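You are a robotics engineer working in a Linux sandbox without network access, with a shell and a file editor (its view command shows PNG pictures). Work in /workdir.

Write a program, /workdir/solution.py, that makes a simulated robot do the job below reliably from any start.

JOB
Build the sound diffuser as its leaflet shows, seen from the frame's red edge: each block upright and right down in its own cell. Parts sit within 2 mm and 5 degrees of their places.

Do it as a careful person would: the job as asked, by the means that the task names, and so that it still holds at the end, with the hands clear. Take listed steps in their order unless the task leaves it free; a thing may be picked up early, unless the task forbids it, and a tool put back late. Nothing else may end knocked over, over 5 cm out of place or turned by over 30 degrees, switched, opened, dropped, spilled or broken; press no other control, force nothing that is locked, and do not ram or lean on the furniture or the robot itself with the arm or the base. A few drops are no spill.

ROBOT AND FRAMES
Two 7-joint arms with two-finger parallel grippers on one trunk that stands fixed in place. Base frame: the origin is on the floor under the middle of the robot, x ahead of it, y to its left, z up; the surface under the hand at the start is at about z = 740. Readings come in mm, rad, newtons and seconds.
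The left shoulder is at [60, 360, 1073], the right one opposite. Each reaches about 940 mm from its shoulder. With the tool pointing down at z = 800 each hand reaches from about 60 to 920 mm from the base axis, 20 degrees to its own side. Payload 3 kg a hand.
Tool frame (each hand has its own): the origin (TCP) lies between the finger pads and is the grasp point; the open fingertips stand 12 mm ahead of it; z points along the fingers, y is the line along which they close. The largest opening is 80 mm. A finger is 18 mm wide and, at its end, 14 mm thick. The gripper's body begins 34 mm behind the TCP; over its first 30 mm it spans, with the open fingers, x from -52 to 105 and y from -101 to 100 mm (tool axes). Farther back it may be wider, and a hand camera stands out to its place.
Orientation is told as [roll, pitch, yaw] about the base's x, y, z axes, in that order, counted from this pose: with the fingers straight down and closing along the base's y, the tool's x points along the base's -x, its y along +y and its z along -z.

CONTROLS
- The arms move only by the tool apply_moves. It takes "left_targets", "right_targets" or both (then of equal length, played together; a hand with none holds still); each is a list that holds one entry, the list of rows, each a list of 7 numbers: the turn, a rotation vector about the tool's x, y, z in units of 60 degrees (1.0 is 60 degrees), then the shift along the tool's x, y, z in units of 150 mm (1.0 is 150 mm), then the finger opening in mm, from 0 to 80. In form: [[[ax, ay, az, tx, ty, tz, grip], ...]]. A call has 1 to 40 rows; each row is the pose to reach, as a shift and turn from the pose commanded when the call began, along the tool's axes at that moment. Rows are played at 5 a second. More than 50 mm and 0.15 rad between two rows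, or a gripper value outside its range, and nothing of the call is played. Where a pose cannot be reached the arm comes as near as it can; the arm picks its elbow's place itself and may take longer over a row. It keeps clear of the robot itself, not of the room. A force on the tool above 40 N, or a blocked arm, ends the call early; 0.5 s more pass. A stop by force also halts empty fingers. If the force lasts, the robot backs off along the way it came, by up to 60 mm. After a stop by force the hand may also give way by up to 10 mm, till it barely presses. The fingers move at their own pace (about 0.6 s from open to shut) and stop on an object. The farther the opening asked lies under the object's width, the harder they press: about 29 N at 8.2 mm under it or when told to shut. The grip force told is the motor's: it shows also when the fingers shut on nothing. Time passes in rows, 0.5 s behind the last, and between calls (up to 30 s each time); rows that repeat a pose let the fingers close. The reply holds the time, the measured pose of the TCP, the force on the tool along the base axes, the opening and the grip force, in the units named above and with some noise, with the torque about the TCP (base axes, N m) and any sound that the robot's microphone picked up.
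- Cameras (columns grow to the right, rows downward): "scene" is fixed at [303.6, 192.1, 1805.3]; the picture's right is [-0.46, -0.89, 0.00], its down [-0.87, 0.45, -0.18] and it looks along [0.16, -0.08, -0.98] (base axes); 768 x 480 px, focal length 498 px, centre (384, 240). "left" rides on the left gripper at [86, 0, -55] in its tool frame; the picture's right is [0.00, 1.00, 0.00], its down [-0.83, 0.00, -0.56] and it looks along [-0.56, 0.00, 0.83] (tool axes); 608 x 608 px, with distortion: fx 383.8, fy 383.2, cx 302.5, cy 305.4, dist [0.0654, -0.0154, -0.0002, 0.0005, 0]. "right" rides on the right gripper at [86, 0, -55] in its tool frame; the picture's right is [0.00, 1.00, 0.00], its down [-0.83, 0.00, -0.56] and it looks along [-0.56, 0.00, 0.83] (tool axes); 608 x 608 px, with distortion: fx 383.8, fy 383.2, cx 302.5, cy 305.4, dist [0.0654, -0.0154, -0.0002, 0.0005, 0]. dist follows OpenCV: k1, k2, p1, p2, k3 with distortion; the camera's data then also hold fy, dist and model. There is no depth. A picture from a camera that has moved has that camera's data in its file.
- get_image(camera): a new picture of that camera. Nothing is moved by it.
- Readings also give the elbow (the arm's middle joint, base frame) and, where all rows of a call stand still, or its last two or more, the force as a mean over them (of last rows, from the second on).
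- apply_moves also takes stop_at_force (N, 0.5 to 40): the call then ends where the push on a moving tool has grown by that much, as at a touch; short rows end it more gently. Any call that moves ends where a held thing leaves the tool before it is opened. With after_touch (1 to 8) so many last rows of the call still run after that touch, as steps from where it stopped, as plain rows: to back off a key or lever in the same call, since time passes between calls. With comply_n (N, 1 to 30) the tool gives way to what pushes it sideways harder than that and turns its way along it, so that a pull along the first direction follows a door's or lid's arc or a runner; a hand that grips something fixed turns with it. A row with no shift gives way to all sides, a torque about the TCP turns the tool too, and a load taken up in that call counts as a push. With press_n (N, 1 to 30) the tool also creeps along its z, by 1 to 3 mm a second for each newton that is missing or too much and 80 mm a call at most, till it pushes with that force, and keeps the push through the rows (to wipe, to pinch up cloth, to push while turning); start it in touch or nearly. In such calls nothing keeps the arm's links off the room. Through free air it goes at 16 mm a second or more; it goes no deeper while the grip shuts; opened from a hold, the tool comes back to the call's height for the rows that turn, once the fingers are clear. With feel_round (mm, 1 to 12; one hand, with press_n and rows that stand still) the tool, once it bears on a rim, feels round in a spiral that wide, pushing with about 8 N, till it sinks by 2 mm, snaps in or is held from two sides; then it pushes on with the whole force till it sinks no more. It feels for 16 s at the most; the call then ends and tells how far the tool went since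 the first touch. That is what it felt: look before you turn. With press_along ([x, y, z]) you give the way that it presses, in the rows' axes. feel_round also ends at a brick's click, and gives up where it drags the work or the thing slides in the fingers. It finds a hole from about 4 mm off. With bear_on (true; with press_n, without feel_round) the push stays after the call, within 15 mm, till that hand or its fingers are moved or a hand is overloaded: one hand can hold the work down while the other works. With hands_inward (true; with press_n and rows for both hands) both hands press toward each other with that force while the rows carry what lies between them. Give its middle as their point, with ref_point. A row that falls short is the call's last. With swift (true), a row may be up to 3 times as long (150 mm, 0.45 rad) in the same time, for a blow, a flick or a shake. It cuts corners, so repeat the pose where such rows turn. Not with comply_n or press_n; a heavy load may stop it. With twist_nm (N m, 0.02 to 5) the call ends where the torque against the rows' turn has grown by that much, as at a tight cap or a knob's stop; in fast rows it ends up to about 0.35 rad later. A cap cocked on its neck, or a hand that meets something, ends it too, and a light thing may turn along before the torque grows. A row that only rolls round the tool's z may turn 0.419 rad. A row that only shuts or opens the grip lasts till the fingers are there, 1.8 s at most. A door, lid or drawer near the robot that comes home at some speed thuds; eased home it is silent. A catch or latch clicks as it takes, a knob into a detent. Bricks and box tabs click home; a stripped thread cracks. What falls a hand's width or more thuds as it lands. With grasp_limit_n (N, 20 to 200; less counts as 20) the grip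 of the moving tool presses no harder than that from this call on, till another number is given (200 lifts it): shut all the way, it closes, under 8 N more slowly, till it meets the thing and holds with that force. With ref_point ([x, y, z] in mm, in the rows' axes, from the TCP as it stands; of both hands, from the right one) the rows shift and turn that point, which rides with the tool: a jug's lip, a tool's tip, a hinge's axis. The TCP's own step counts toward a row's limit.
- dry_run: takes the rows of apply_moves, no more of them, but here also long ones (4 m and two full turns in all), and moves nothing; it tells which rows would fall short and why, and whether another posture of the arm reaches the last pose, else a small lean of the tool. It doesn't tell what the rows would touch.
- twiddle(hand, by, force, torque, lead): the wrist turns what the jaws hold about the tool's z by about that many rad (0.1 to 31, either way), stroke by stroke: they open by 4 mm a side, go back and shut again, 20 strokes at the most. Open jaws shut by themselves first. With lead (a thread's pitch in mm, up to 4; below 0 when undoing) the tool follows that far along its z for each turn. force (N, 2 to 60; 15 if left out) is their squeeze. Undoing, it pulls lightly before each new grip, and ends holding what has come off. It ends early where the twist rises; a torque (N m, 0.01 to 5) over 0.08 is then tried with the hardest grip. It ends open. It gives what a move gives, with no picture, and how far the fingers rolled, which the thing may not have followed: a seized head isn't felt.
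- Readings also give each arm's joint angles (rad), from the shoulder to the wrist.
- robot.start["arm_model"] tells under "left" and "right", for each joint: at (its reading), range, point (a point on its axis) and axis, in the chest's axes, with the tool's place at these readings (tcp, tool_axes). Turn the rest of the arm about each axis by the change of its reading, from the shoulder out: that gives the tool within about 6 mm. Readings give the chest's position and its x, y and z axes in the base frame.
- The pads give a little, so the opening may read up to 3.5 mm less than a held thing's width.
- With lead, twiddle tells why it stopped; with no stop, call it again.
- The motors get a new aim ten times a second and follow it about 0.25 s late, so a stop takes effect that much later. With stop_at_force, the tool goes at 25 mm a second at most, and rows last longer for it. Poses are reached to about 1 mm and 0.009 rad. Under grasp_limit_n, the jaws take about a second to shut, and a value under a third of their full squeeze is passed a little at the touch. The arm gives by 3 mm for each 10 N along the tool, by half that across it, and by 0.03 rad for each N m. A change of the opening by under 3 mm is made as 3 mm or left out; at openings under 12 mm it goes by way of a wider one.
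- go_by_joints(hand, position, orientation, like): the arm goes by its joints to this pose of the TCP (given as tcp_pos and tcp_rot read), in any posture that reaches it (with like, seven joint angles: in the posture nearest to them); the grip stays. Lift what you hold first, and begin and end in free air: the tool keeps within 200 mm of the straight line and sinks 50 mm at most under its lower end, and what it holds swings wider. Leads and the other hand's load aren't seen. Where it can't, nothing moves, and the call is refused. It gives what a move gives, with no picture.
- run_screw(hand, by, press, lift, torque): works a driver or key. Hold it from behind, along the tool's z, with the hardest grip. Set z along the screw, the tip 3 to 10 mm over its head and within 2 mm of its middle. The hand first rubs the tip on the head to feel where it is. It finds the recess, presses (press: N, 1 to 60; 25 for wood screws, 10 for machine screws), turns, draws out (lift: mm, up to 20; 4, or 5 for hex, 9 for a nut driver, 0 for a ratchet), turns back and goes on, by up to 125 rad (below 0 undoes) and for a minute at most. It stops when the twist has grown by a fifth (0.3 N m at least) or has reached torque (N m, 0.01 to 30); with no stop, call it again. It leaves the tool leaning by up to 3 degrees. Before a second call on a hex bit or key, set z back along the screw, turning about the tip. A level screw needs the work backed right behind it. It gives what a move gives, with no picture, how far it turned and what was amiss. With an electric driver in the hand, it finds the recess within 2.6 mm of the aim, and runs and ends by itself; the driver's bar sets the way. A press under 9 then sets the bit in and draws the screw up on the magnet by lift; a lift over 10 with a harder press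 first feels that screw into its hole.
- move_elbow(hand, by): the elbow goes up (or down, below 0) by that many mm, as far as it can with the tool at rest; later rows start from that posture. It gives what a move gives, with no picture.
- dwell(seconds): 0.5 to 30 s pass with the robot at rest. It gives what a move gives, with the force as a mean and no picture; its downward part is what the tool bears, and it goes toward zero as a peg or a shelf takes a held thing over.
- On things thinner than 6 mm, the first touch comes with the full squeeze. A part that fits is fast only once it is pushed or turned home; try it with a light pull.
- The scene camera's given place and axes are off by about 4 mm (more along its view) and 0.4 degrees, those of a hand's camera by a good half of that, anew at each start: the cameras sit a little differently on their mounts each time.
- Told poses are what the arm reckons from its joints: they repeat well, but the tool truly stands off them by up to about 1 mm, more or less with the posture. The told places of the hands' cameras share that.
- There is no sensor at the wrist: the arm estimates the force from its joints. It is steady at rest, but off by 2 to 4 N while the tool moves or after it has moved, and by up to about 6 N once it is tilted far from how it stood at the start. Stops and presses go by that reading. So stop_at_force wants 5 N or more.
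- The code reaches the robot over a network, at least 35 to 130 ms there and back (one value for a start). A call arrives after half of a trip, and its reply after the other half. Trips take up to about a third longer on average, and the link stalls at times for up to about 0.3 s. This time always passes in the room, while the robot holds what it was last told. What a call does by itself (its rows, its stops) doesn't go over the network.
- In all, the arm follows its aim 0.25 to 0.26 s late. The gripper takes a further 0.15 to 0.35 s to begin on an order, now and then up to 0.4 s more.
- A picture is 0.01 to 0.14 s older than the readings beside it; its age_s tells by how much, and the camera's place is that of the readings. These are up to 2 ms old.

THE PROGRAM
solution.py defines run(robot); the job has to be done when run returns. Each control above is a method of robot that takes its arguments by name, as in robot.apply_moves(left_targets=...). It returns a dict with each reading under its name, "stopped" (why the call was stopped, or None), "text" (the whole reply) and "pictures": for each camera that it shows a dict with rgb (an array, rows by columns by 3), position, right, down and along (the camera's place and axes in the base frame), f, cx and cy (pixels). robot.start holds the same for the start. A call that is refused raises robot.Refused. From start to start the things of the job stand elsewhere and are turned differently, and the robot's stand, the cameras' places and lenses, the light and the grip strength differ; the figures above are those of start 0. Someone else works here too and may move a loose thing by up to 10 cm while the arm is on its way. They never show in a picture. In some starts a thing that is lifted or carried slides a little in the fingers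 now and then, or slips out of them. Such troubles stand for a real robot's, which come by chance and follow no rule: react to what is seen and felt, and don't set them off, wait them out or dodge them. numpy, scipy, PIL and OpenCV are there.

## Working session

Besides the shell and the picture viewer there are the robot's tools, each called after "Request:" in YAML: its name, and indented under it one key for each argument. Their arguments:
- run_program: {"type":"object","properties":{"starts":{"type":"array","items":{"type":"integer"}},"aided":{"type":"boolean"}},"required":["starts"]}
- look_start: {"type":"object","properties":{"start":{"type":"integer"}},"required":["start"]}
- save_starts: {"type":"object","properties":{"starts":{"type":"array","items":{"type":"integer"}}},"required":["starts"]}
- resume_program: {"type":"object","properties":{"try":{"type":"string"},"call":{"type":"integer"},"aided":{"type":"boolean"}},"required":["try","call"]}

Start 0 reads:
time: 0.0
left_tcp_pos: [530.2, 454.7, 1018.9]
left_tcp_rot: [0.0, -0.002, 0.002]
left_ft_force: [0.0, 0.0, 0.0]
left_moment: [0.0, 0.0, 0.0]
left_grip_width: 80.1
left_grip_force: 0.0
left_joint angles: [-0.204, -0.14, 0.007, 2.374, 0.002, 0.906, -0.199]
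left_elbow: [96.9, 367.0, 1396.9]
right_tcp_pos: [621.2, -151.0, 1009.5]
right_tcp_rot: [0.0, 0.0, 0.0]
right_ft_force: [0.0, 0.0, 0.0]
right_moment: [0.0, 0.0, 0.0]
right_grip_width: 80.1
right_grip_force: 0.1
right_joint angles: [0.29, 0.213, 0.07, 1.957, -0.017, 0.972, 0.368]
right_elbow: [199.1, -312.1, 1364.9]
chest position: [-0.1, 0.1, 1073.1]
chest axes: [[1.0, 0.0004, 0.0], [-0.0004, 1.0, 0.0], [0.0, 0.0, 1.0]]
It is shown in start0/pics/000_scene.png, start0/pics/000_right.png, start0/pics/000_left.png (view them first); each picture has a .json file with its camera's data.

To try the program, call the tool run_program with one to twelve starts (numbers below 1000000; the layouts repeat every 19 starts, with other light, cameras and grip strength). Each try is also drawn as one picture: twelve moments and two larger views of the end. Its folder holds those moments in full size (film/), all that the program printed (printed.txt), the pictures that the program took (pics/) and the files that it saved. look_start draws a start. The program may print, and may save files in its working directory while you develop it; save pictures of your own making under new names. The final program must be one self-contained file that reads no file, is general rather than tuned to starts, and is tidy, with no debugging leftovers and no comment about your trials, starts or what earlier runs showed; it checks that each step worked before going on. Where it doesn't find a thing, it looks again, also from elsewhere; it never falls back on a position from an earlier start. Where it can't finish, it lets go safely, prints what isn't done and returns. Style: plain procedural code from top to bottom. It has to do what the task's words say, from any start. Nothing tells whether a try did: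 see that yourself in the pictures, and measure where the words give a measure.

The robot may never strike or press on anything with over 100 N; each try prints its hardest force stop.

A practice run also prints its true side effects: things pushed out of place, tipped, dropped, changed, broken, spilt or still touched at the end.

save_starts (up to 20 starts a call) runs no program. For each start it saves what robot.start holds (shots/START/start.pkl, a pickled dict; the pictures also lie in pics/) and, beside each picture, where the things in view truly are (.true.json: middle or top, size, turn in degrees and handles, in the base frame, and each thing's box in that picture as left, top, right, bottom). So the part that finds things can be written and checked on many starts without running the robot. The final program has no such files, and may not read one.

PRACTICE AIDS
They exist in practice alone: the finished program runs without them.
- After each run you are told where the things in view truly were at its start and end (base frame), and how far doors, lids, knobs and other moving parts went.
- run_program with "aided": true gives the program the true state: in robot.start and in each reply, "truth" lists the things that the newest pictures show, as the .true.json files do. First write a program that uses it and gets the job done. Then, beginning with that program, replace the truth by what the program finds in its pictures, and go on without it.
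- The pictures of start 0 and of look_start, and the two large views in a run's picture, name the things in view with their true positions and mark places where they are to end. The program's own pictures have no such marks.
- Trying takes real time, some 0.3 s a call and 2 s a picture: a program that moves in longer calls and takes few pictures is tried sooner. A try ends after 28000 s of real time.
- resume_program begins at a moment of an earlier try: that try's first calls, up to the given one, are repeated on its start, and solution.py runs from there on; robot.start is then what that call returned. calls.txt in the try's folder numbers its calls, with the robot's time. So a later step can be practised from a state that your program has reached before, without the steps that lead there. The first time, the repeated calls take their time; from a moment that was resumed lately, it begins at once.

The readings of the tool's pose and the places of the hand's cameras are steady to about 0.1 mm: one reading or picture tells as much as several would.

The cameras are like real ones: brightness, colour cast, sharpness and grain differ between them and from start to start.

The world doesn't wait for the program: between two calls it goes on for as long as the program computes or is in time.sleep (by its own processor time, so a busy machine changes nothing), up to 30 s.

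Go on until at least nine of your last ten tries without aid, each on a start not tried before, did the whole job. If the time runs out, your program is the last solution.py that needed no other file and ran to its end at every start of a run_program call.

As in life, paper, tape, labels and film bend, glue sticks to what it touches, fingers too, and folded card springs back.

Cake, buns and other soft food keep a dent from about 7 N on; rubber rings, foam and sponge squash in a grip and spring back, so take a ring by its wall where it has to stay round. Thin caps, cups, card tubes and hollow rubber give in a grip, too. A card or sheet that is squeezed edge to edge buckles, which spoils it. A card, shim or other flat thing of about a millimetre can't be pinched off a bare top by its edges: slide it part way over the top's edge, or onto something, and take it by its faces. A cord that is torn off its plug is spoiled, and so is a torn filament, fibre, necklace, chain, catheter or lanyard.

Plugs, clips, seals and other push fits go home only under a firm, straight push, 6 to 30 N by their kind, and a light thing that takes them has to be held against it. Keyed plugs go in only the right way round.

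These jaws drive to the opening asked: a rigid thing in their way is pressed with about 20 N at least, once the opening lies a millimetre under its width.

```bash
cd /workdir; ls -laR . | head -50; cat start0/pics/*.json; nproc; free -g; python3 -c "import cv2, scipy, numpy, sys; print(cv2.__version__, scipy.__version__, numpy.__version__, sys.version)"
```

```text
.:
total 16
drwxr-xr-x  4 agent agent 4096 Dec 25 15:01 .
drwxr-xr-x 22 root  root  4096 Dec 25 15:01 ..
drwxr-xr-x  2 agent agent 4096 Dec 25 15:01 pics
drwxr-xr-x  3 agent agent 4096 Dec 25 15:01 start0

./pics:
total 8
drwxr-xr-x 2 agent agent 4096 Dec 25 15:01 .
drwxr-xr-x 4 agent agent 4096 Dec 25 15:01 ..

./start0:
total 12
drwxr-xr-x 3 agent agent 4096 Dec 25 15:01 .
drwxr-xr-x 4 agent agent 4096 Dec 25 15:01 ..
drwxr-xr-x 2 agent agent 4096 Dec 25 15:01 pics

./start0/pics:
total 1568
drwxr-xr-x 2 agent agent   4096 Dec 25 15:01 .
drwxr-xr-x 3 agent agent   4096 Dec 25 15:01 ..
-rw-r--r-- 1 agent agent    269 Jan  1  1970 000_left.json
-rw-r--r-- 1 agent agent 516191 Jan  1  1970 000_left.png
-rw-r--r-- 1 agent agent    274 Jan  1  1970 000_right.json
-rw-r--r-- 1 agent agent 455221 Jan  1  1970 000_right.png
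-rw-r--r-- 1 agent agent    197 Jan  1  1970 000_scene.json
-rw-r--r-- 1 agent agent 605739 Jan  1  1970 000_scene.png
{"position": [444.1, 454.8, 1073.7], "right": [-0.0, 1.0, -0.0003], "down": [0.826, 0.0002, 0.5637], "along": [0.5637, -0.0002, -0.826], "f": 383.8, "cx": 302.5, "cy": 305.4, "fy": 383.2, "dist": [0.0654, -0.0154, -0.0002, 0.0005, 0], "model": "radial", "age_s": 0.035}{"position": [534.8, -151.5, 1064.5], "right": [0.0007, 1.0, 0.0003], "down": [0.8265, -0.0007, 0.5629], "along": [0.5629, -0.0001, -0.8265], "f": 383.8, "cx": 302.5, "cy": 305.4, "fy": 383.2, "dist": [0.0654, -0.0154, -0.0002, 0.0005, 0], "model": "radial", "age_s": 0.028}{"position": [303.6, 192.1, 1805.3], "right": [-0.4561, -0.8899, 0.0], "down": [-0.8749, 0.4484, -0.1829], "along": [0.1627, -0.0834, -0.9831], "f": 498.4, "cx": 384.0, "cy": 240.0, "age_s": 0.031}2
               total        used        free      shared  buff/cache   available
Mem:               3           0           3           0           0           3
Swap:              0           0           0
4.12.0 1.16.1 2.3.5 3.13.15 (main, Aug  5 2026, 12:25:43) [GCC 15.3.0]
```

View /workdir/start0/pics/000_scene.png

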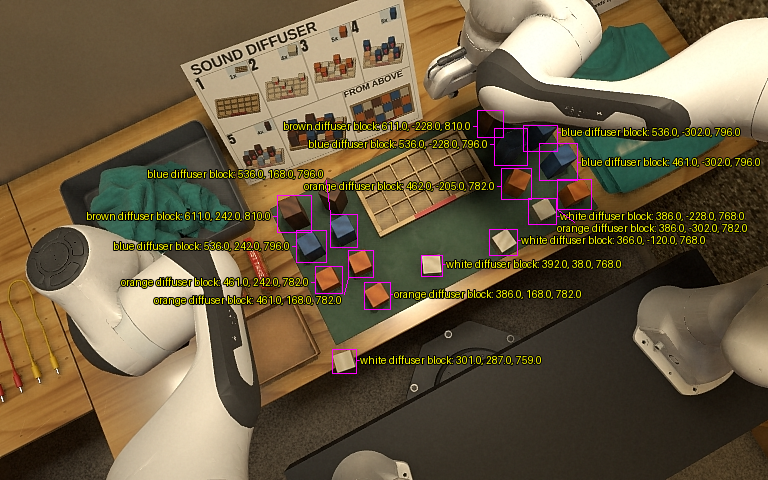

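View /workdir/start0/pics/000_right.png

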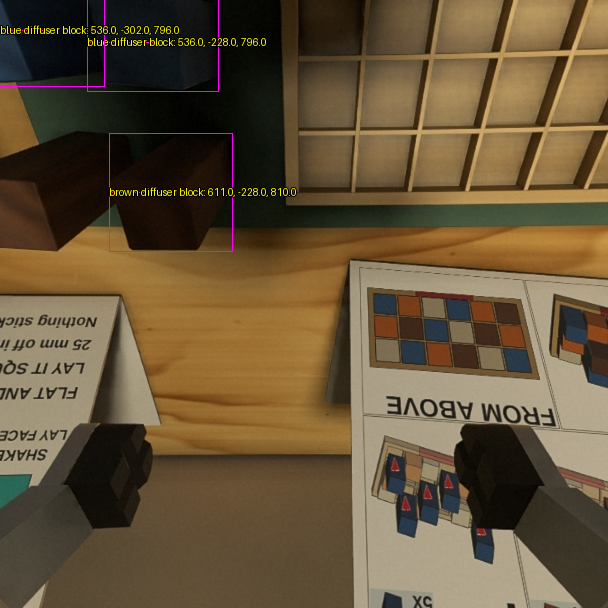

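View /workdir/start0/pics/000_left.png

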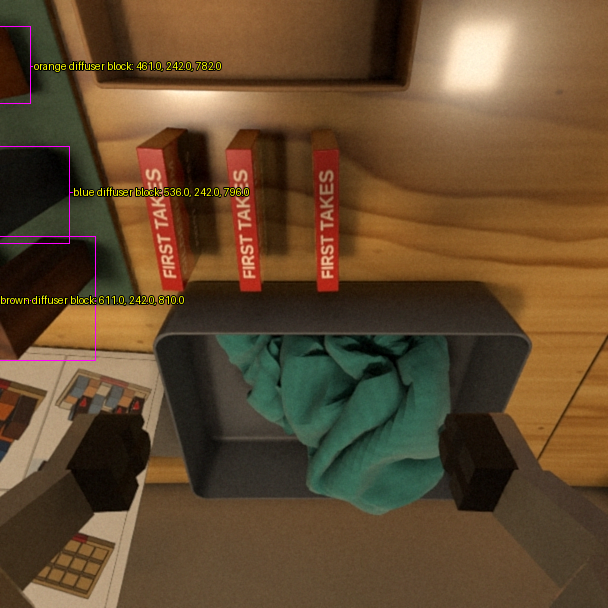

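Request:
save_starts:
  starts: [0,1,2,3,4,5,6,7,8,9,10,11,12,13,14,15,16,17,18]

```text
shots/0: start.pkl, pics/000_scene.true.json, pics/000_right.true.json, pics/000_left.true.json
shots/1: start.pkl, pics/000_scene.true.json, pics/000_right.true.json, pics/000_left.true.json
shots/2: start.pkl, pics/000_scene.true.json, pics/000_right.true.json, pics/000_left.true.json
shots/3: start.pkl, pics/000_scene.true.json, pics/000_right.true.json, pics/000_left.true.json
shots/4: start.pkl, pics/000_scene.true.json, pics/000_right.true.json, pics/000_left.true.json
shots/5: start.pkl, pics/000_scene.true.json, pics/000_right.true.json, pics/000_left.true.json
shots/6: start.pkl, pics/000_scene.true.json, pics/000_right.true.json, pics/000_left.true.json
shots/7: start.pkl, pics/000_scene.true.json, pics/000_right.true.json, pics/000_left.true.json
shots/8: start.pkl, pics/000_scene.true.json, pics/000_right.true.json, pics/000_left.true.json
shots/9: start.pkl, pics/000_scene.true.json, pics/000_right.true.json, pics/000_left.true.json
shots/10: start.pkl, pics/000_scene.true.json, pics/000_right.true.json, pics/000_left.true.json
shots/11: start.pkl, pics/000_scene.true.json, pics/000_right.true.json, pics/000_left.true.json
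shots/12: start.pkl, pics/000_scene.true.json, pics/000_right.true.json, pics/000_left.true.json
shots/13: start.pkl, pics/000_scene.true.json, pics/000_right.true.json, pics/000_left.true.json
shots/14: start.pkl, pics/000_scene.true.json, pics/000_right.true.json, pics/000_left.true.json
shots/15: start.pkl, pics/000_scene.true.json, pics/000_right.true.json, pics/000_left.true.json
shots/16: start.pkl, pics/000_scene.true.json, pics/000_right.true.json, pics/000_left.true.json
shots/17: start.pkl, pics/000_scene.true.json, pics/000_right.true.json, pics/000_left.true.json
shots/18: start.pkl, pics/000_scene.true.json, pics/000_right.true.json, pics/000_left.true.json
```

Request:
look_start:
  start: 1

```text
time: 0.0
left_tcp_pos: [545.0, 202.7, 1079.4]
left_tcp_rot: [0.0, 0.0, 0.002]
left_ft_force: [0.0, 0.0, 0.0]
left_moment: [0.0, 0.0, 0.0]
left_grip_width: 79.9
left_grip_force: 0.1
left_joint angles: [0.204, -0.119, 0.106, 2.185, 0.014, 1.075, 0.304]
left_elbow: [100.9, 343.0, 1396.0]
right_tcp_pos: [514.0, -316.0, 999.6]
right_tcp_rot: [0.0, 0.0, 0.0]
right_ft_force: [0.0, 0.0, 0.0]
right_moment: [0.0, 0.0, 0.0]
right_grip_width: 79.9
right_grip_force: 0.1
right_joint angles: [0.012, -0.178, 0.084, 2.47, 0.021, 0.848, 0.08]
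right_elbow: [85.0, -353.0, 1399.0]
chest position: [0.1, 0.1, 1073.0]
chest axes: [[1.0, 0.0004, 0.0], [-0.0004, 1.0, 0.0], [0.0, 0.0, 1.0]]
pictures: runs/002_start1/pics/000_scene.png, runs/002_start1/pics/000_right.png, runs/002_start1/pics/000_left.png
```

```bash
cd /workdir; ls shots/0 shots/0/pics; cat shots/0/pics/000_scene.true.json; echo; python3 -c "
import pickle
d=pickle.load(open('shots/0/start.pkl','rb'))
for k,v in d.items():
    if k=='pictures':
        for c,p in v.items(): print(c,{a:(b if a!='rgb' else b.shape) for a,b in p.items()})
    else: print(k,repr(v))
"
```

```text
shots/0:
pics
start.pkl

shots/0/pics:
000_left.json
000_left.png
000_left.true.json
000_right.json
000_right.png
000_right.true.json
000_scene.json
000_scene.png
000_scene.true.json
{"time_s": 0.0, "things": [{"name": "white diffuser block", "centre": [392.0, 38.0, 768.0], "size": [38.0, 38.0, 36.0], "yaw": 67.0, "tilt": 0, "foot_top_z": [750.0, 786.0], "box": [421, 255, 442, 276]}, {"name": "white diffuser block", "centre": [366.0, -120.0, 768.0], "size": [38.0, 38.0, 36.0], "yaw": -175.0, "tilt": 0, "foot_top_z": [750.0, 786.0], "box": [489, 229, 517, 255]}, {"name": "white diffuser block", "centre": [301.0, 287.0, 759.0], "size": [38.0, 38.0, 36.0], "yaw": 81.0, "tilt": 90, "foot_top_z": [740.0, 778.0], "box": [332, 349, 356, 373]}, {"name": "white diffuser block", "centre": [386.0, -228.0, 768.0], "size": [38.0, 38.0, 36.0], "yaw": -90.0, "tilt": 0, "foot_top_z": [750.0, 786.0], "box": [528, 198, 556, 224]}, {"name": "orange diffuser block", "centre": [386.0, 168.0, 782.0], "size": [38.0, 38.0, 64.0], "yaw": -87.0, "tilt": 0, "foot_top_z": [750.0, 814.0], "box": [364, 282, 390, 309]}, {"name": "orange diffuser block", "centre": [386.0, -302.0, 782.0], "size": [38.0, 38.0,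 64.0], "yaw": -93.0, "tilt": 0, "foot_top_z": [750.0, 814.0], "box": [557, 179, 591, 209]}, {"name": "orange diffuser block", "centre": [461.0, 242.0, 782.0], "size": [38.0, 38.0, 64.0], "yaw": -90.0, "tilt": 0, "foot_top_z": [750.0, 814.0], "box": [315, 266, 342, 293]}, {"name": "orange diffuser block", "centre": [462.0, -205.0, 782.0], "size": [38.0, 38.0, 64.0], "yaw": 127.0, "tilt": 0, "foot_top_z": [750.0, 814.0], "box": [501, 168, 531, 199]}, {"name": "orange diffuser block", "centre": [461.0, 168.0, 782.0], "size": [38.0, 38.0, 64.0], "yaw": -94.0, "tilt": 0, "foot_top_z": [750.0, 814.0], "box": [348, 250, 373, 277]}, {"name": "blue diffuser block", "centre": [461.0, -302.0, 796.0], "size": [38.0, 38.0, 92.0], "yaw": -90.0, "tilt": 0, "foot_top_z": [750.0, 842.0], "box": [539, 143, 577, 180]}, {"name": "blue diffuser block", "centre": [536.0, 242.0, 796.0], "size": [38.0, 38.0, 92.0], "yaw": -87.0, "tilt": 0, "foot_top_z": [750.0, 842.0], "box": [296, 230, 326, 262]}, {"name": "blue diffuser block", "centre": [536.0, -228.0, 796.0], "size": [38.0, 38.0, 92.0], "yaw": -94.0, "tilt": 0, "foot_top_z": [750.0, 842.0], "box": [494, 128, 527, 165]}, {"name": "blue diffuser block", "centre": [536.0, 168.0, 796.0], "size": [38.0, 38.0, 92.0], "yaw": -90.0, "tilt": 0, "foot_top_z": [750.0, 842.0], "box": [330, 214, 357, 247]}, {"name": "blue diffuser block", "centre": [536.0, -302.0, 796.0], "size": [38.0, 38.0, 92.0], "yaw": -87.0, "tilt": 0, "foot_top_z": [750.0, 842.0], "box": [523, 125, 557, 151]}, {"name": "brown diffuser block", "centre": [611.0, 242.0, 810.0], "size": [38.0, 38.0, 120.0], "yaw": -94.0, "tilt": 0, "foot_top_z": [750.0, 870.0], "box": [277, 195, 311, 232]}, {"name": "brown diffuser block", "centre": [611.0, -228.0, 810.0], "size": [38.0, 38.0, 120.0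], "yaw": -90.0, "tilt": 0, "foot_top_z": [750.0, 870.0], "box": [477, 110, 503, 137]}]}
stopped None
text 'time: 0.0\nleft_tcp_pos: [530.2, 454.7, 1018.9]\nleft_tcp_rot: [0.0, -0.002, 0.002]\nleft_ft_force: [0.0, 0.0, 0.0]\nleft_moment: [0.0, 0.0, 0.0]\nleft_grip_width: 80.1\nleft_grip_force: 0.0\nleft_joint angles: [-0.204, -0.14, 0.007, 2.374, 0.002, 0.906, -0.199]\nleft_elbow: [96.9, 367.0, 1396.9]\nright_tcp_pos: [621.2, -151.0, 1009.5]\nright_tcp_rot: [0.0, 0.0, 0.0]\nright_ft_force: [0.0, 0.0, 0.0]\nright_moment: [0.0, 0.0, 0.0]\nright_grip_width: 80.1\nright_grip_force: 0.1\nright_joint angles: [0.29, 0.213, 0.07, 1.957, -0.017, 0.972, 0.368]\nright_elbow: [199.1, -312.1, 1364.9]\nchest position: [-0.1, 0.1, 1073.1]\nchest axes: [[1.0, 0.0004, 0.0], [-0.0004, 1.0, 0.0], [0.0, 0.0, 1.0]]'
time 0.0
left_tcp_pos [530.2, 454.7, 1018.9]
left_tcp_rot [0.0, -0.002, 0.002]
left_ft_force [0.0, 0.0, 0.0]
left_moment [0.0, 0.0, 0.0]
left_grip_width 80.1
left_grip_force 0.0
left_joint angles [-0.204, -0.14, 0.007, 2.374, 0.002, 0.906, -0.199]
left_elbow [96.9, 367.0, 1396.9]
right_tcp_pos [621.2, -151.0, 1009.5]
right_tcp_rot [0.0, 0.0, 0.0]
right_ft_force [0.0, 0.0, 0.0]
right_moment [0.0, 0.0, 0.0]
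right_grip_width 80.1
right_grip_force 0.1
right_joint angles [0.29, 0.213, 0.07, 1.957, -0.017, 0.972, 0.368]
right_elbow [199.1, -312.1, 1364.9]
chest position [-0.1, 0.1, 1073.1]
chest axes [[1.0, 0.0004, 0.0], [-0.0004, 1.0, 0.0], [0.0, 0.0, 1.0]]
scene {'position': array([ 303.6,  192.1, 1805.3]), 'right': array([-0.4561, -0.8899,  0.    ]), 'down': array([-0.8749,  0.4484, -0.1829]), 'along': array([ 0.1627, -0.0834, -0.9831]), 'f': 498.4, 'cx': 384.0, 'cy': 240.0, 'age_s': 0.031, 'rgb': (480, 768, 3)}
right {'position': array([ 534.8, -151.5, 1064.5]), 'right': array([7.e-04, 1.e+00, 3.e-04]), 'down': array([ 8.265e-01, -7.000e-04,  5.629e-01]), 'along': array([ 5.629e-01, -1.000e-04, -8.265e-01]), 'f': 383.8, 'cx': 302.5, 'cy': 305.4, 'fy': 383.2, 'dist': array([ 0.0654, -0.0154, -0.0002,  0.0005,  0.    ]), 'model': 'radial', 'age_s': 0.028, 'rgb': (608, 608, 3)}
left {'position': array([ 444.1,  454.8, 1073.7]), 'right': array([-0.e+00,  1.e+00, -3.e-04]), 'down': array([8.260e-01, 2.000e-04, 5.637e-01]), 'along': array([ 5.637e-01, -2.000e-04, -8.260e-01]), 'f': 383.8, 'cx': 302.5, 'cy': 305.4, 'fy': 383.2, 'dist': array([ 0.0654, -0.0154, -0.0002,  0.0005,  0.    ]), 'model': 'radial', 'age_s': 0.035, 'rgb': (608, 608, 3)}
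arm_model {'left': {'at': [-0.20473, -0.13893, 0.00628, 2.37312, 0.00175, 0.90617, -0.19827], 'range': [[-2.86234, 2.86234], [-1.72788, 1.72788], [-2.86234, 2.86234], [0.10472, 3.03687], [-2.86234, 2.86234], [-0.57596, 3.12414], [-3.64774, 2.07694]], 'point': [[60.0, 360.0, 0.0], [60.0, 360.0, 0.0], [17.2, 351.1, 313.0], [97.3, 367.2, 324.4], [443.7, 437.1, 152.9], [443.7, 437.1, 152.9], [530.1, 454.5, 46.0]], 'axis': [[0.0, 0.0, -1.0], [-0.2033, 0.9791, 0.0], [0.1355, 0.0281, -0.9904], [-0.1972, 0.9804, 0.0009], [-0.7723, -0.1559, 0.6158], [-0.1983, 0.9802, -0.0005], [-0.0013, 0.0002, 1.0]], 'slides': [False, False, False, False, False, False, False], 'tcp': [530.2, 454.5, -54.0], 'tool_axes': [[-1.0, -0.0013, -0.0013], [-0.0013, 1.0, -0.0002], [0.0013, -0.0002, -1.0]]}, 'right': {'at': [0.2906, 0.21241, 0.06929, 1.95721, -0.01728, 0.97232, 0.36757], 'range': [[-2.86234, 2.86234], [-1.72788, 1.72788], [-2.86234, 2.86234], [0.10472, 3.03687], [-2.86234, 2.86234], [-0.57596, 3.12414], [-3.64774, 2.07694]], 'point': [[60.0, -360.0, 0.0], [60.0, -360.0, 0.0], [123.8, -340.9, 308.9], [199.3, -312.4, 291.6], [539.2, -182.8, 143.5], [539.2, -182.8, 143.5], [621.3, -151.1, 36.5]], 'axis': [[0.0, 0.0, 1.0], [-0.2865, 0.9581, 0.0], [0.2019, 0.0604, 0.9775], [-0.3506, 0.9364, 0.0146], [0.771, 0.2974, -0.5631], [-0.3597, 0.9331, 0.0003], [0.0002, 0.0004, -1.0]], 'slides': [False, False, False, False, False, False, False], 'tcp': [621.3, -151.1, -63.5], 'tool_axes': [[-1.0, -0.0004, -0.0002], [-0.0004, 1.0, 0.0004], [0.0002, 0.0004, -1.0]]}}
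```

View /workdir/runs/002_start1/pics/000_scene.png

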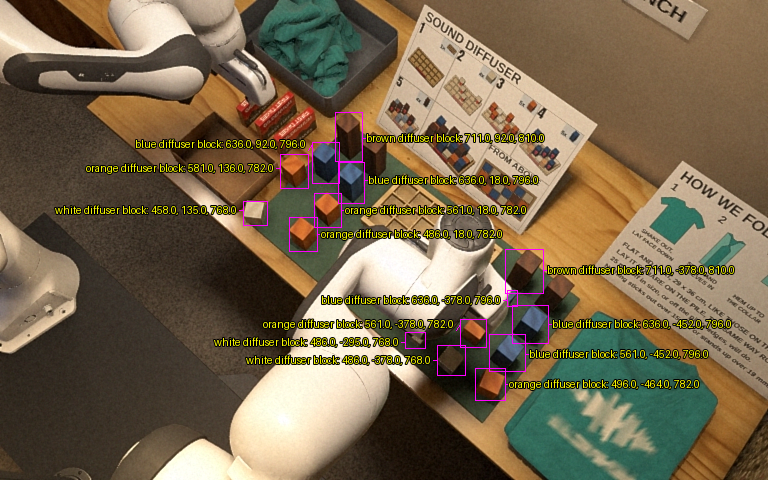

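```bash
cd /workdir; mkdir -p tmp; python3 -c "
import pickle,cv2,numpy as np
ims=[pickle.load(open(f'shots/{i}/start.pkl','rb'))['pictures']['scene']['rgb'][:,:,::-1].copy() for i in range(19)]
for i,m in enumerate(ims): cv2.putText(m,str(i),(10,30),0,1,(0,255,255),2)
ims+= [np.zeros_like(ims[0])]*5
for k in range(4):
    s=ims[k*6:k*6+6]
    cv2.imwrite(f'tmp/m{k}.png',np.vstack([np.hstack(s[j*2:j*2+2]) for j in range(3)]))
"
python3 -c "
import json,pickle
for i in range(19):
    d=pickle.load(open(f'/workdir/shots/{i}/start.pkl','rb'))
    print('==',i,d['left_tcp_pos'],d['right_tcp_pos'],d['pictures']['scene']['position'],d['pictures']['scene']['f'],d['chest position'])
    T={}
    for c in ['scene','left','right']:
        for t in json.load(open(f'/workdir/shots/{i}/pics/000_{c}.true.json'))['things']:
            T[tuple(t['centre'])]=t
    print(len(T),'; '.join(f\"{t['name'].split()[0][:2] if 'diffuser block' in t['name'] else t['name']} {[int(x) for x in t['centre']]} y{int(t['yaw'])}\"+(f\" TILT{t['tilt']}\" if t.get('tilt') else '') for t in T.values()))
"
```

```text
== 0 [530.2, 454.7, 1018.9] [621.2, -151.0, 1009.5] [ 303.6  192.1 1805.3] 498.4 [-0.1, 0.1, 1073.1]
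16 wh [392, 38, 768] y67; wh [366, -120, 768] y-175; wh [301, 287, 759] y81 TILT90; wh [386, -228, 768] y-90; or [386, 168, 782] y-87; or [386, -302, 782] y-93; or [461, 242, 782] y-90; or [462, -205, 782] y127; or [461, 168, 782] y-94; bl [461, -302, 796] y-90; bl [536, 242, 796] y-87; bl [536, -228, 796] y-94; bl [536, 168, 796] y-90; bl [536, -302, 796] y-87; br [611, 242, 810] y-94; br [611, -228, 810] y-90
== 1 [545.0, 202.7, 1079.4] [514.0, -316.0, 999.6] [ 188.9 -453.5 2048.9] 659.4 [0.1, 0.1, 1073.0]
16 wh [480, -100, 768] y-59; wh [486, -295, 768] y-87; wh [458, 135, 768] y-146; wh [486, -378, 768] y-90; or [486, 18, 782] y-87; or [496, -464, 782] y-74; or [581, 136, 782] y178; or [561, -378, 782] y-87; or [561, 18, 782] y-94; bl [561, -452, 796] y-90; bl [636, 92, 796] y-87; bl [636, -378, 796] y-94; bl [636, 18, 796] y-90; bl [636, -452, 796] y-87; br [711, 92, 810] y-94; br [711, -378, 810] y-90
== 2 [461.2, 347.2, 1013.4] [524.2, -25.8, 1020.7] [  -4.8  741.  1101.6] 659.4 [-0.1, 0.1, 1072.9]
16 wh [325, 80, 768] y176; wh [346, -108, 768] y-151; wh [290, 248, 768] y164; wh [347, -205, 768] y99; or [336, 168, 782] y-87; or [336, -302, 782] y-93; or [411, 242, 782] y-90; or [411, -228, 782] y-87; or [411, 168, 782] y-94; bl [411, -302, 796] y-90; bl [486, 242, 796] y-87; bl [486, -228, 796] y-94; bl [486, 168, 796] y-90; bl [486, -302, 796] y-87; br [561, 242, 810] y-94; br [561, -228, 810] y-90
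== 3 [475.2, 246.6, 1024.2] [628.2, -133.9, 1022.5] [ -85.6  -22.7 1515.2] 299.9 [0.0, -0.1, 1073.0]
16 wh [436, 35, 768] y-90; wh [436, -195, 768] y-87; wh [417, 202, 768] y-30; wh [436, -278, 768] y-90; or [436, 118, 782] y-87; or [436, -352, 782] y-93; or [511, 192, 782] y-90; or [500, -269, 782] y-66; or [511, 118, 782] y-94; bl [511, -352, 796] y-90; bl [586, 192, 796] y-87; bl [586, -278, 796] y-94; bl [584, 98, 796] y79; bl [586, -352, 796] y-87; br [661, 192, 810] y-94; br [661, -278, 810] y-90
== 4 [496.6, 186.6, 1060.4] [622.0, -314.9, 1088.0] [ 165.8   65.3 1704.6] 470.4 [0.0, -0.0, 1073.1]
16 wh [367, -87, 768] y-8; wh [359, -266, 768] y-119; wh [362, 136, 768] y-166; wh [386, -378, 768] y-90; or [386, 18, 782] y-87; or [386, -452, 782] y-93; or [461, 92, 782] y-90; or [461, -378, 782] y-87; or [462, 1, 782] y-121; bl [461, -452, 796] y-90; bl [536, 92, 796] y-87; bl [536, -378, 796] y-94; bl [536, 18, 796] y-90; bl [536, -452, 796] y-87; br [611, 92, 810] y-94; br [611, -378, 810] y-90
== 5 [644.6, 203.4, 1051.2] [542.4, -304.0, 1037.0] [ 256.   668.1 1196.5] 659.4 [-0.1, 0.0, 1072.9]
16 wh [392, -123, 768] y-65; wh [410, -239, 768] y-128; wh [386, 92, 768] y-93; wh [393, -352, 768] y48; or [386, 18, 782] y-87; or [386, -452, 782] y-94; or [461, 92, 782] y-90; or [459, -356, 782] y75; or [461, 18, 782] y-94; bl [461, -452, 796] y-90; bl [536, 92, 796] y-87; bl [536, -378, 796] y-94; bl [536, 18, 796] y-90; bl [536, -452, 796] y-87; br [611, 92, 810] y-94; br [611, -378, 810] y-90
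== 6 [562.4, 233.4, 997.9] [537.7, -249.7, 1049.8] [ 221.1 -733.1 1543.7] 550.3 [-0.1, -0.0, 1073.2]
16 wh [330, -120, 768] y-7; wh [317, -237, 768] y-6; wh [336, 92, 768] y-93; wh [368, -370, 768] y1; or [336, 18, 782] y-87; or [336, -452, 782] y-94; or [411, 92, 782] y-90; or [427, -373, 782] y-165; or [411, 18, 782] y-94; bl [411, -452, 796] y-90; bl [485, 118, 796] y-70; bl [486, -378, 796] y-94; bl [486, 18, 796] y-90; bl [486, -452, 796] y-87; br [561, 92, 810] y-94; br [561, -378, 810] y-90
== 7 [507.4, 204.0, 1068.1] [641.4, -176.9, 1084.9] [ 177.2   35.  1725.9] 509.7 [0.1, 0.1, 1072.9]
16 wh [386, -15, 768] y-90; wh [386, -245, 768] y-87; wh [365, 154, 768] y-116; wh [386, -328, 768] y-90; or [386, 68, 782] y-87; or [355, -412, 782] y-127; or [461, 142, 782] y-90; or [450, -305, 782] y-45; or [461, 68, 782] y-94; bl [461, -402, 796] y-90; bl [536, 142, 796] y-87; bl [536, -328, 796] y-94; bl [533, 51, 796] y83; bl [536, -402, 796] y-87; br [611, 142, 810] y-94; br [611, -328, 810] y-90
== 8 [627.6, 273.4, 1008.4] [642.1, -201.8, 1051.6] [ 244.4   96.2 1737.5] 553.5 [0.1, 0.0, 1073.0]
16 wh [445, -61, 768] y-160; wh [428, -206, 768] y-120; wh [409, 176, 768] y16; wh [442, -322, 768] y16; or [436, 68, 782] y-87; or [436, -402, 782] y-94; or [515, 165, 782] y99; or [511, -328, 782] y-87; or [511, 68, 782] y-94; bl [511, -402, 796] y-90; bl [586, 142, 796] y-87; bl [586, -328, 796] y-94; bl [586, 68, 796] y-90; bl [586, -402, 796] y-87; br [661, 142, 810] y-94; br [655, -316, 810] y-64
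== 9 [594.0, 307.9, 1037.0] [527.8, -205.0, 1028.2] [ 210.6 -410.6 2043.5] 659.4 [0.1, 0.0, 1073.0]
16 wh [489, -72, 768] y-80; wh [461, -262, 768] y-58; wh [422, 161, 763] y180 TILT23; wh [486, -328, 768] y-90; or [486, 68, 782] y-87; or [440, -415, 782] y-26; or [561, 142, 782] y-90; or [561, -328, 782] y-87; or [561, 68, 782] y-94; bl [561, -402, 796] y-90; bl [636, 142, 796] y-87; bl [636, -328, 796] y-94; bl [636, 68, 796] y-90; bl [636, -402, 796] y-87; br [711, 142, 810] y-94; br [711, -328, 810] y-90
== 10 [481.7, 379.0, 1056.4] [519.3, -47.1, 995.0] [ 250.3  852.7 1162.3] 659.4 [-0.2, -0.1, 1073.0]
16 wh [315, 67, 768] y-51; wh [336, -145, 768] y-87; wh [311, 282, 768] y-57; wh [336, -228, 768] y-90; or [336, 168, 782] y-87; or [336, -302, 782] y-93; or [411, 242, 782] y-90; or [411, -228, 782] y-87; or [411, 168, 782] y-94; bl [411, -302, 796] y-90; bl [486, 242, 796] y-87; bl [486, -228, 796] y-94; bl [486, 168, 796] y-90; bl [486, -302, 796] y-87; br [561, 242, 810] y-94; br [561, -228, 810] y-90
== 11 [568.4, 287.5, 1004.6] [591.0, -286.2, 1070.8] [ 234.7  104.5 1771.2] 523.0 [-0.2, 0.0, 1073.2]
16 wh [456, -9, 768] y-135; wh [509, -190, 768] y2; wh [486, 142, 768] y-93; wh [486, -328, 768] y-90; or [486, 68, 782] y-87; or [457, -405, 782] y-1; or [561, 142, 782] y-90; or [561, -328, 782] y-87; or [561, 68, 782] y-94; bl [561, -402, 796] y-90; bl [636, 142, 796] y-87; bl [636, -328, 796] y-94; bl [636, 68, 796] y-90; bl [636, -402, 796] y-87; br [711, 142, 810] y-94; br [711, -328, 810] y-90
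== 12 [481.2, 248.7, 1045.6] [581.2, -124.5, 1052.4] [ 168.6 -270.  2045.3] 659.4 [0.1, -0.1, 1072.9]
16 wh [478, 54, 768] y11; wh [467, -160, 768] y-43; wh [459, 196, 768] y108; wh [486, -278, 768] y-90; or [486, 118, 782] y-87; or [486, -352, 782] y-94; or [561, 192, 782] y-90; or [561, -278, 782] y-87; or [561, 118, 782] y-94; bl [561, -352, 796] y-90; bl [636, 192, 796] y-87; bl [636, -278, 796] y-94; bl [636, 118, 796] y-90; bl [636, -352, 796] y-87; br [711, 192, 810] y-94; br [711, -278, 810] y-90
== 13 [539.8, 231.9, 1074.1] [548.8, -170.2, 1080.3] [ 256.9 -719.5 1436.8] 507.5 [0.1, -0.1, 1072.9]
16 wh [447, -23, 768] y-75; wh [450, -187, 768] y114; wh [436, 142, 768] y-93; wh [436, -328, 768] y-90; or [436, 68, 782] y-87; or [436, -402, 782] y-93; or [511, 142, 782] y-90; or [507, -295, 782] y-97; or [511, 68, 782] y-94; bl [511, -402, 796] y-90; bl [586, 142, 796] y-87; bl [586, -328, 796] y-94; bl [586, 68, 796] y-90; bl [586, -402, 796] y-87; br [661, 142, 810] y-94; br [661, -303, 810] y163
== 14 [616.6, 297.0, 990.4] [603.7, -190.7, 1082.5] [ 140.9   29.  1757.7] 598.3 [0.0, 0.2, 1073.0]
16 wh [369, 3, 768] y-41; wh [372, -144, 768] y-130; wh [365, 194, 768] y172; wh [386, -278, 768] y-90; or [386, 118, 782] y-87; or [368, -363, 782] y-106; or [461, 192, 782] y-90; or [461, -278, 782] y-87; or [461, 118, 782] y-94; bl [461, -352, 796] y-90; bl [536, 192, 796] y-87; bl [536, -278, 796] y-94; bl [536, 118, 796] y-90; bl [536, -352, 796] y-87; br [607, 224, 810] y-42; br [611, -278, 810] y-90
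== 15 [598.6, 354.5, 1053.6] [520.5, -175.7, 1027.2] [ 305.8 -211.8 1765.6] 622.1 [0.2, 0.1, 1073.0]
16 wh [436, 35, 768] y-90; wh [408, -197, 768] y16; wh [413, 210, 768] y163; wh [436, -278, 768] y-90; or [423, 104, 782] y115; or [436, -352, 782] y-93; or [511, 192, 782] y-90; or [511, -278, 782] y-87; or [515, 96, 782] y-130; bl [511, -352, 796] y-90; bl [581, 215, 796] y107; bl [586, -278, 796] y-94; bl [586, 118, 796] y-90; bl [586, -352, 796] y-87; br [661, 192, 810] y-94; br [661, -278, 810] y-90
== 16 [487.2, 311.0, 1003.2] [579.6, -208.4, 1088.2] [ 242.9  101.4 1762.3] 522.6 [0.0, 0.0, 1073.1]
16 wh [319, 10, 768] y89; wh [344, -168, 768] y-128; wh [336, 192, 768] y-93; wh [336, -278, 768] y-90; or [336, 118, 782] y-87; or [336, -352, 782] y-93; or [411, 192, 782] y-90; or [411, -278, 782] y-87; or [411, 118, 782] y-94; bl [411, -352, 796] y-90; bl [477, 220, 796] y-59; bl [486, -278, 796] y-94; bl [486, 118, 796] y-90; bl [486, -352, 796] y-87; br [561, 192, 810] y-94; br [561, -278, 810] y-90
== 17 [560.8, 293.6, 1038.0] [600.0, -216.5, 1087.0] [ 360.4   66.7 1743.9] 474.7 [0.1, -0.0, 1073.1]
16 wh [486, 35, 768] y-90; wh [457, -168, 768] y-123; wh [486, 192, 768] y-93; wh [486, -278, 768] y-90; or [486, 118, 782] y-87; or [477, -361, 782] y72; or [561, 216, 782] y-134; or [568, -264, 782] y50; or [561, 118, 782] y-94; bl [561, -352, 796] y-90; bl [636, 192, 796] y-87; bl [636, -278, 796] y-94; bl [636, 118, 796] y-90; bl [636, -352, 796] y-87; br [711, 192, 810] y-94; br [711, -278, 810] y-90
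== 18 [520.2, 437.7, 1012.0] [499.0, -123.2, 1067.5] [ 168.   312.9 1747. ] 573.6 [-0.2, 0.0, 1072.9]
16 wh [349, 57, 768] y-118; wh [333, -133, 768] y75; wh [336, 242, 768] y-93; wh [336, -228, 768] y-90; or [336, 168, 782] y-87; or [336, -302, 782] y-94; or [411, 242, 782] y-90; or [411, -228, 782] y-87; or [411, 168, 782] y-94; bl [411, -302, 796] y-90; bl [486, 242, 796] y-87; bl [486, -228, 796] y-94; bl [486, 168, 796] y-90; bl [486, -302, 796] y-87; br [561, 242, 810] y-94; br [561, -228, 810] y-90
```

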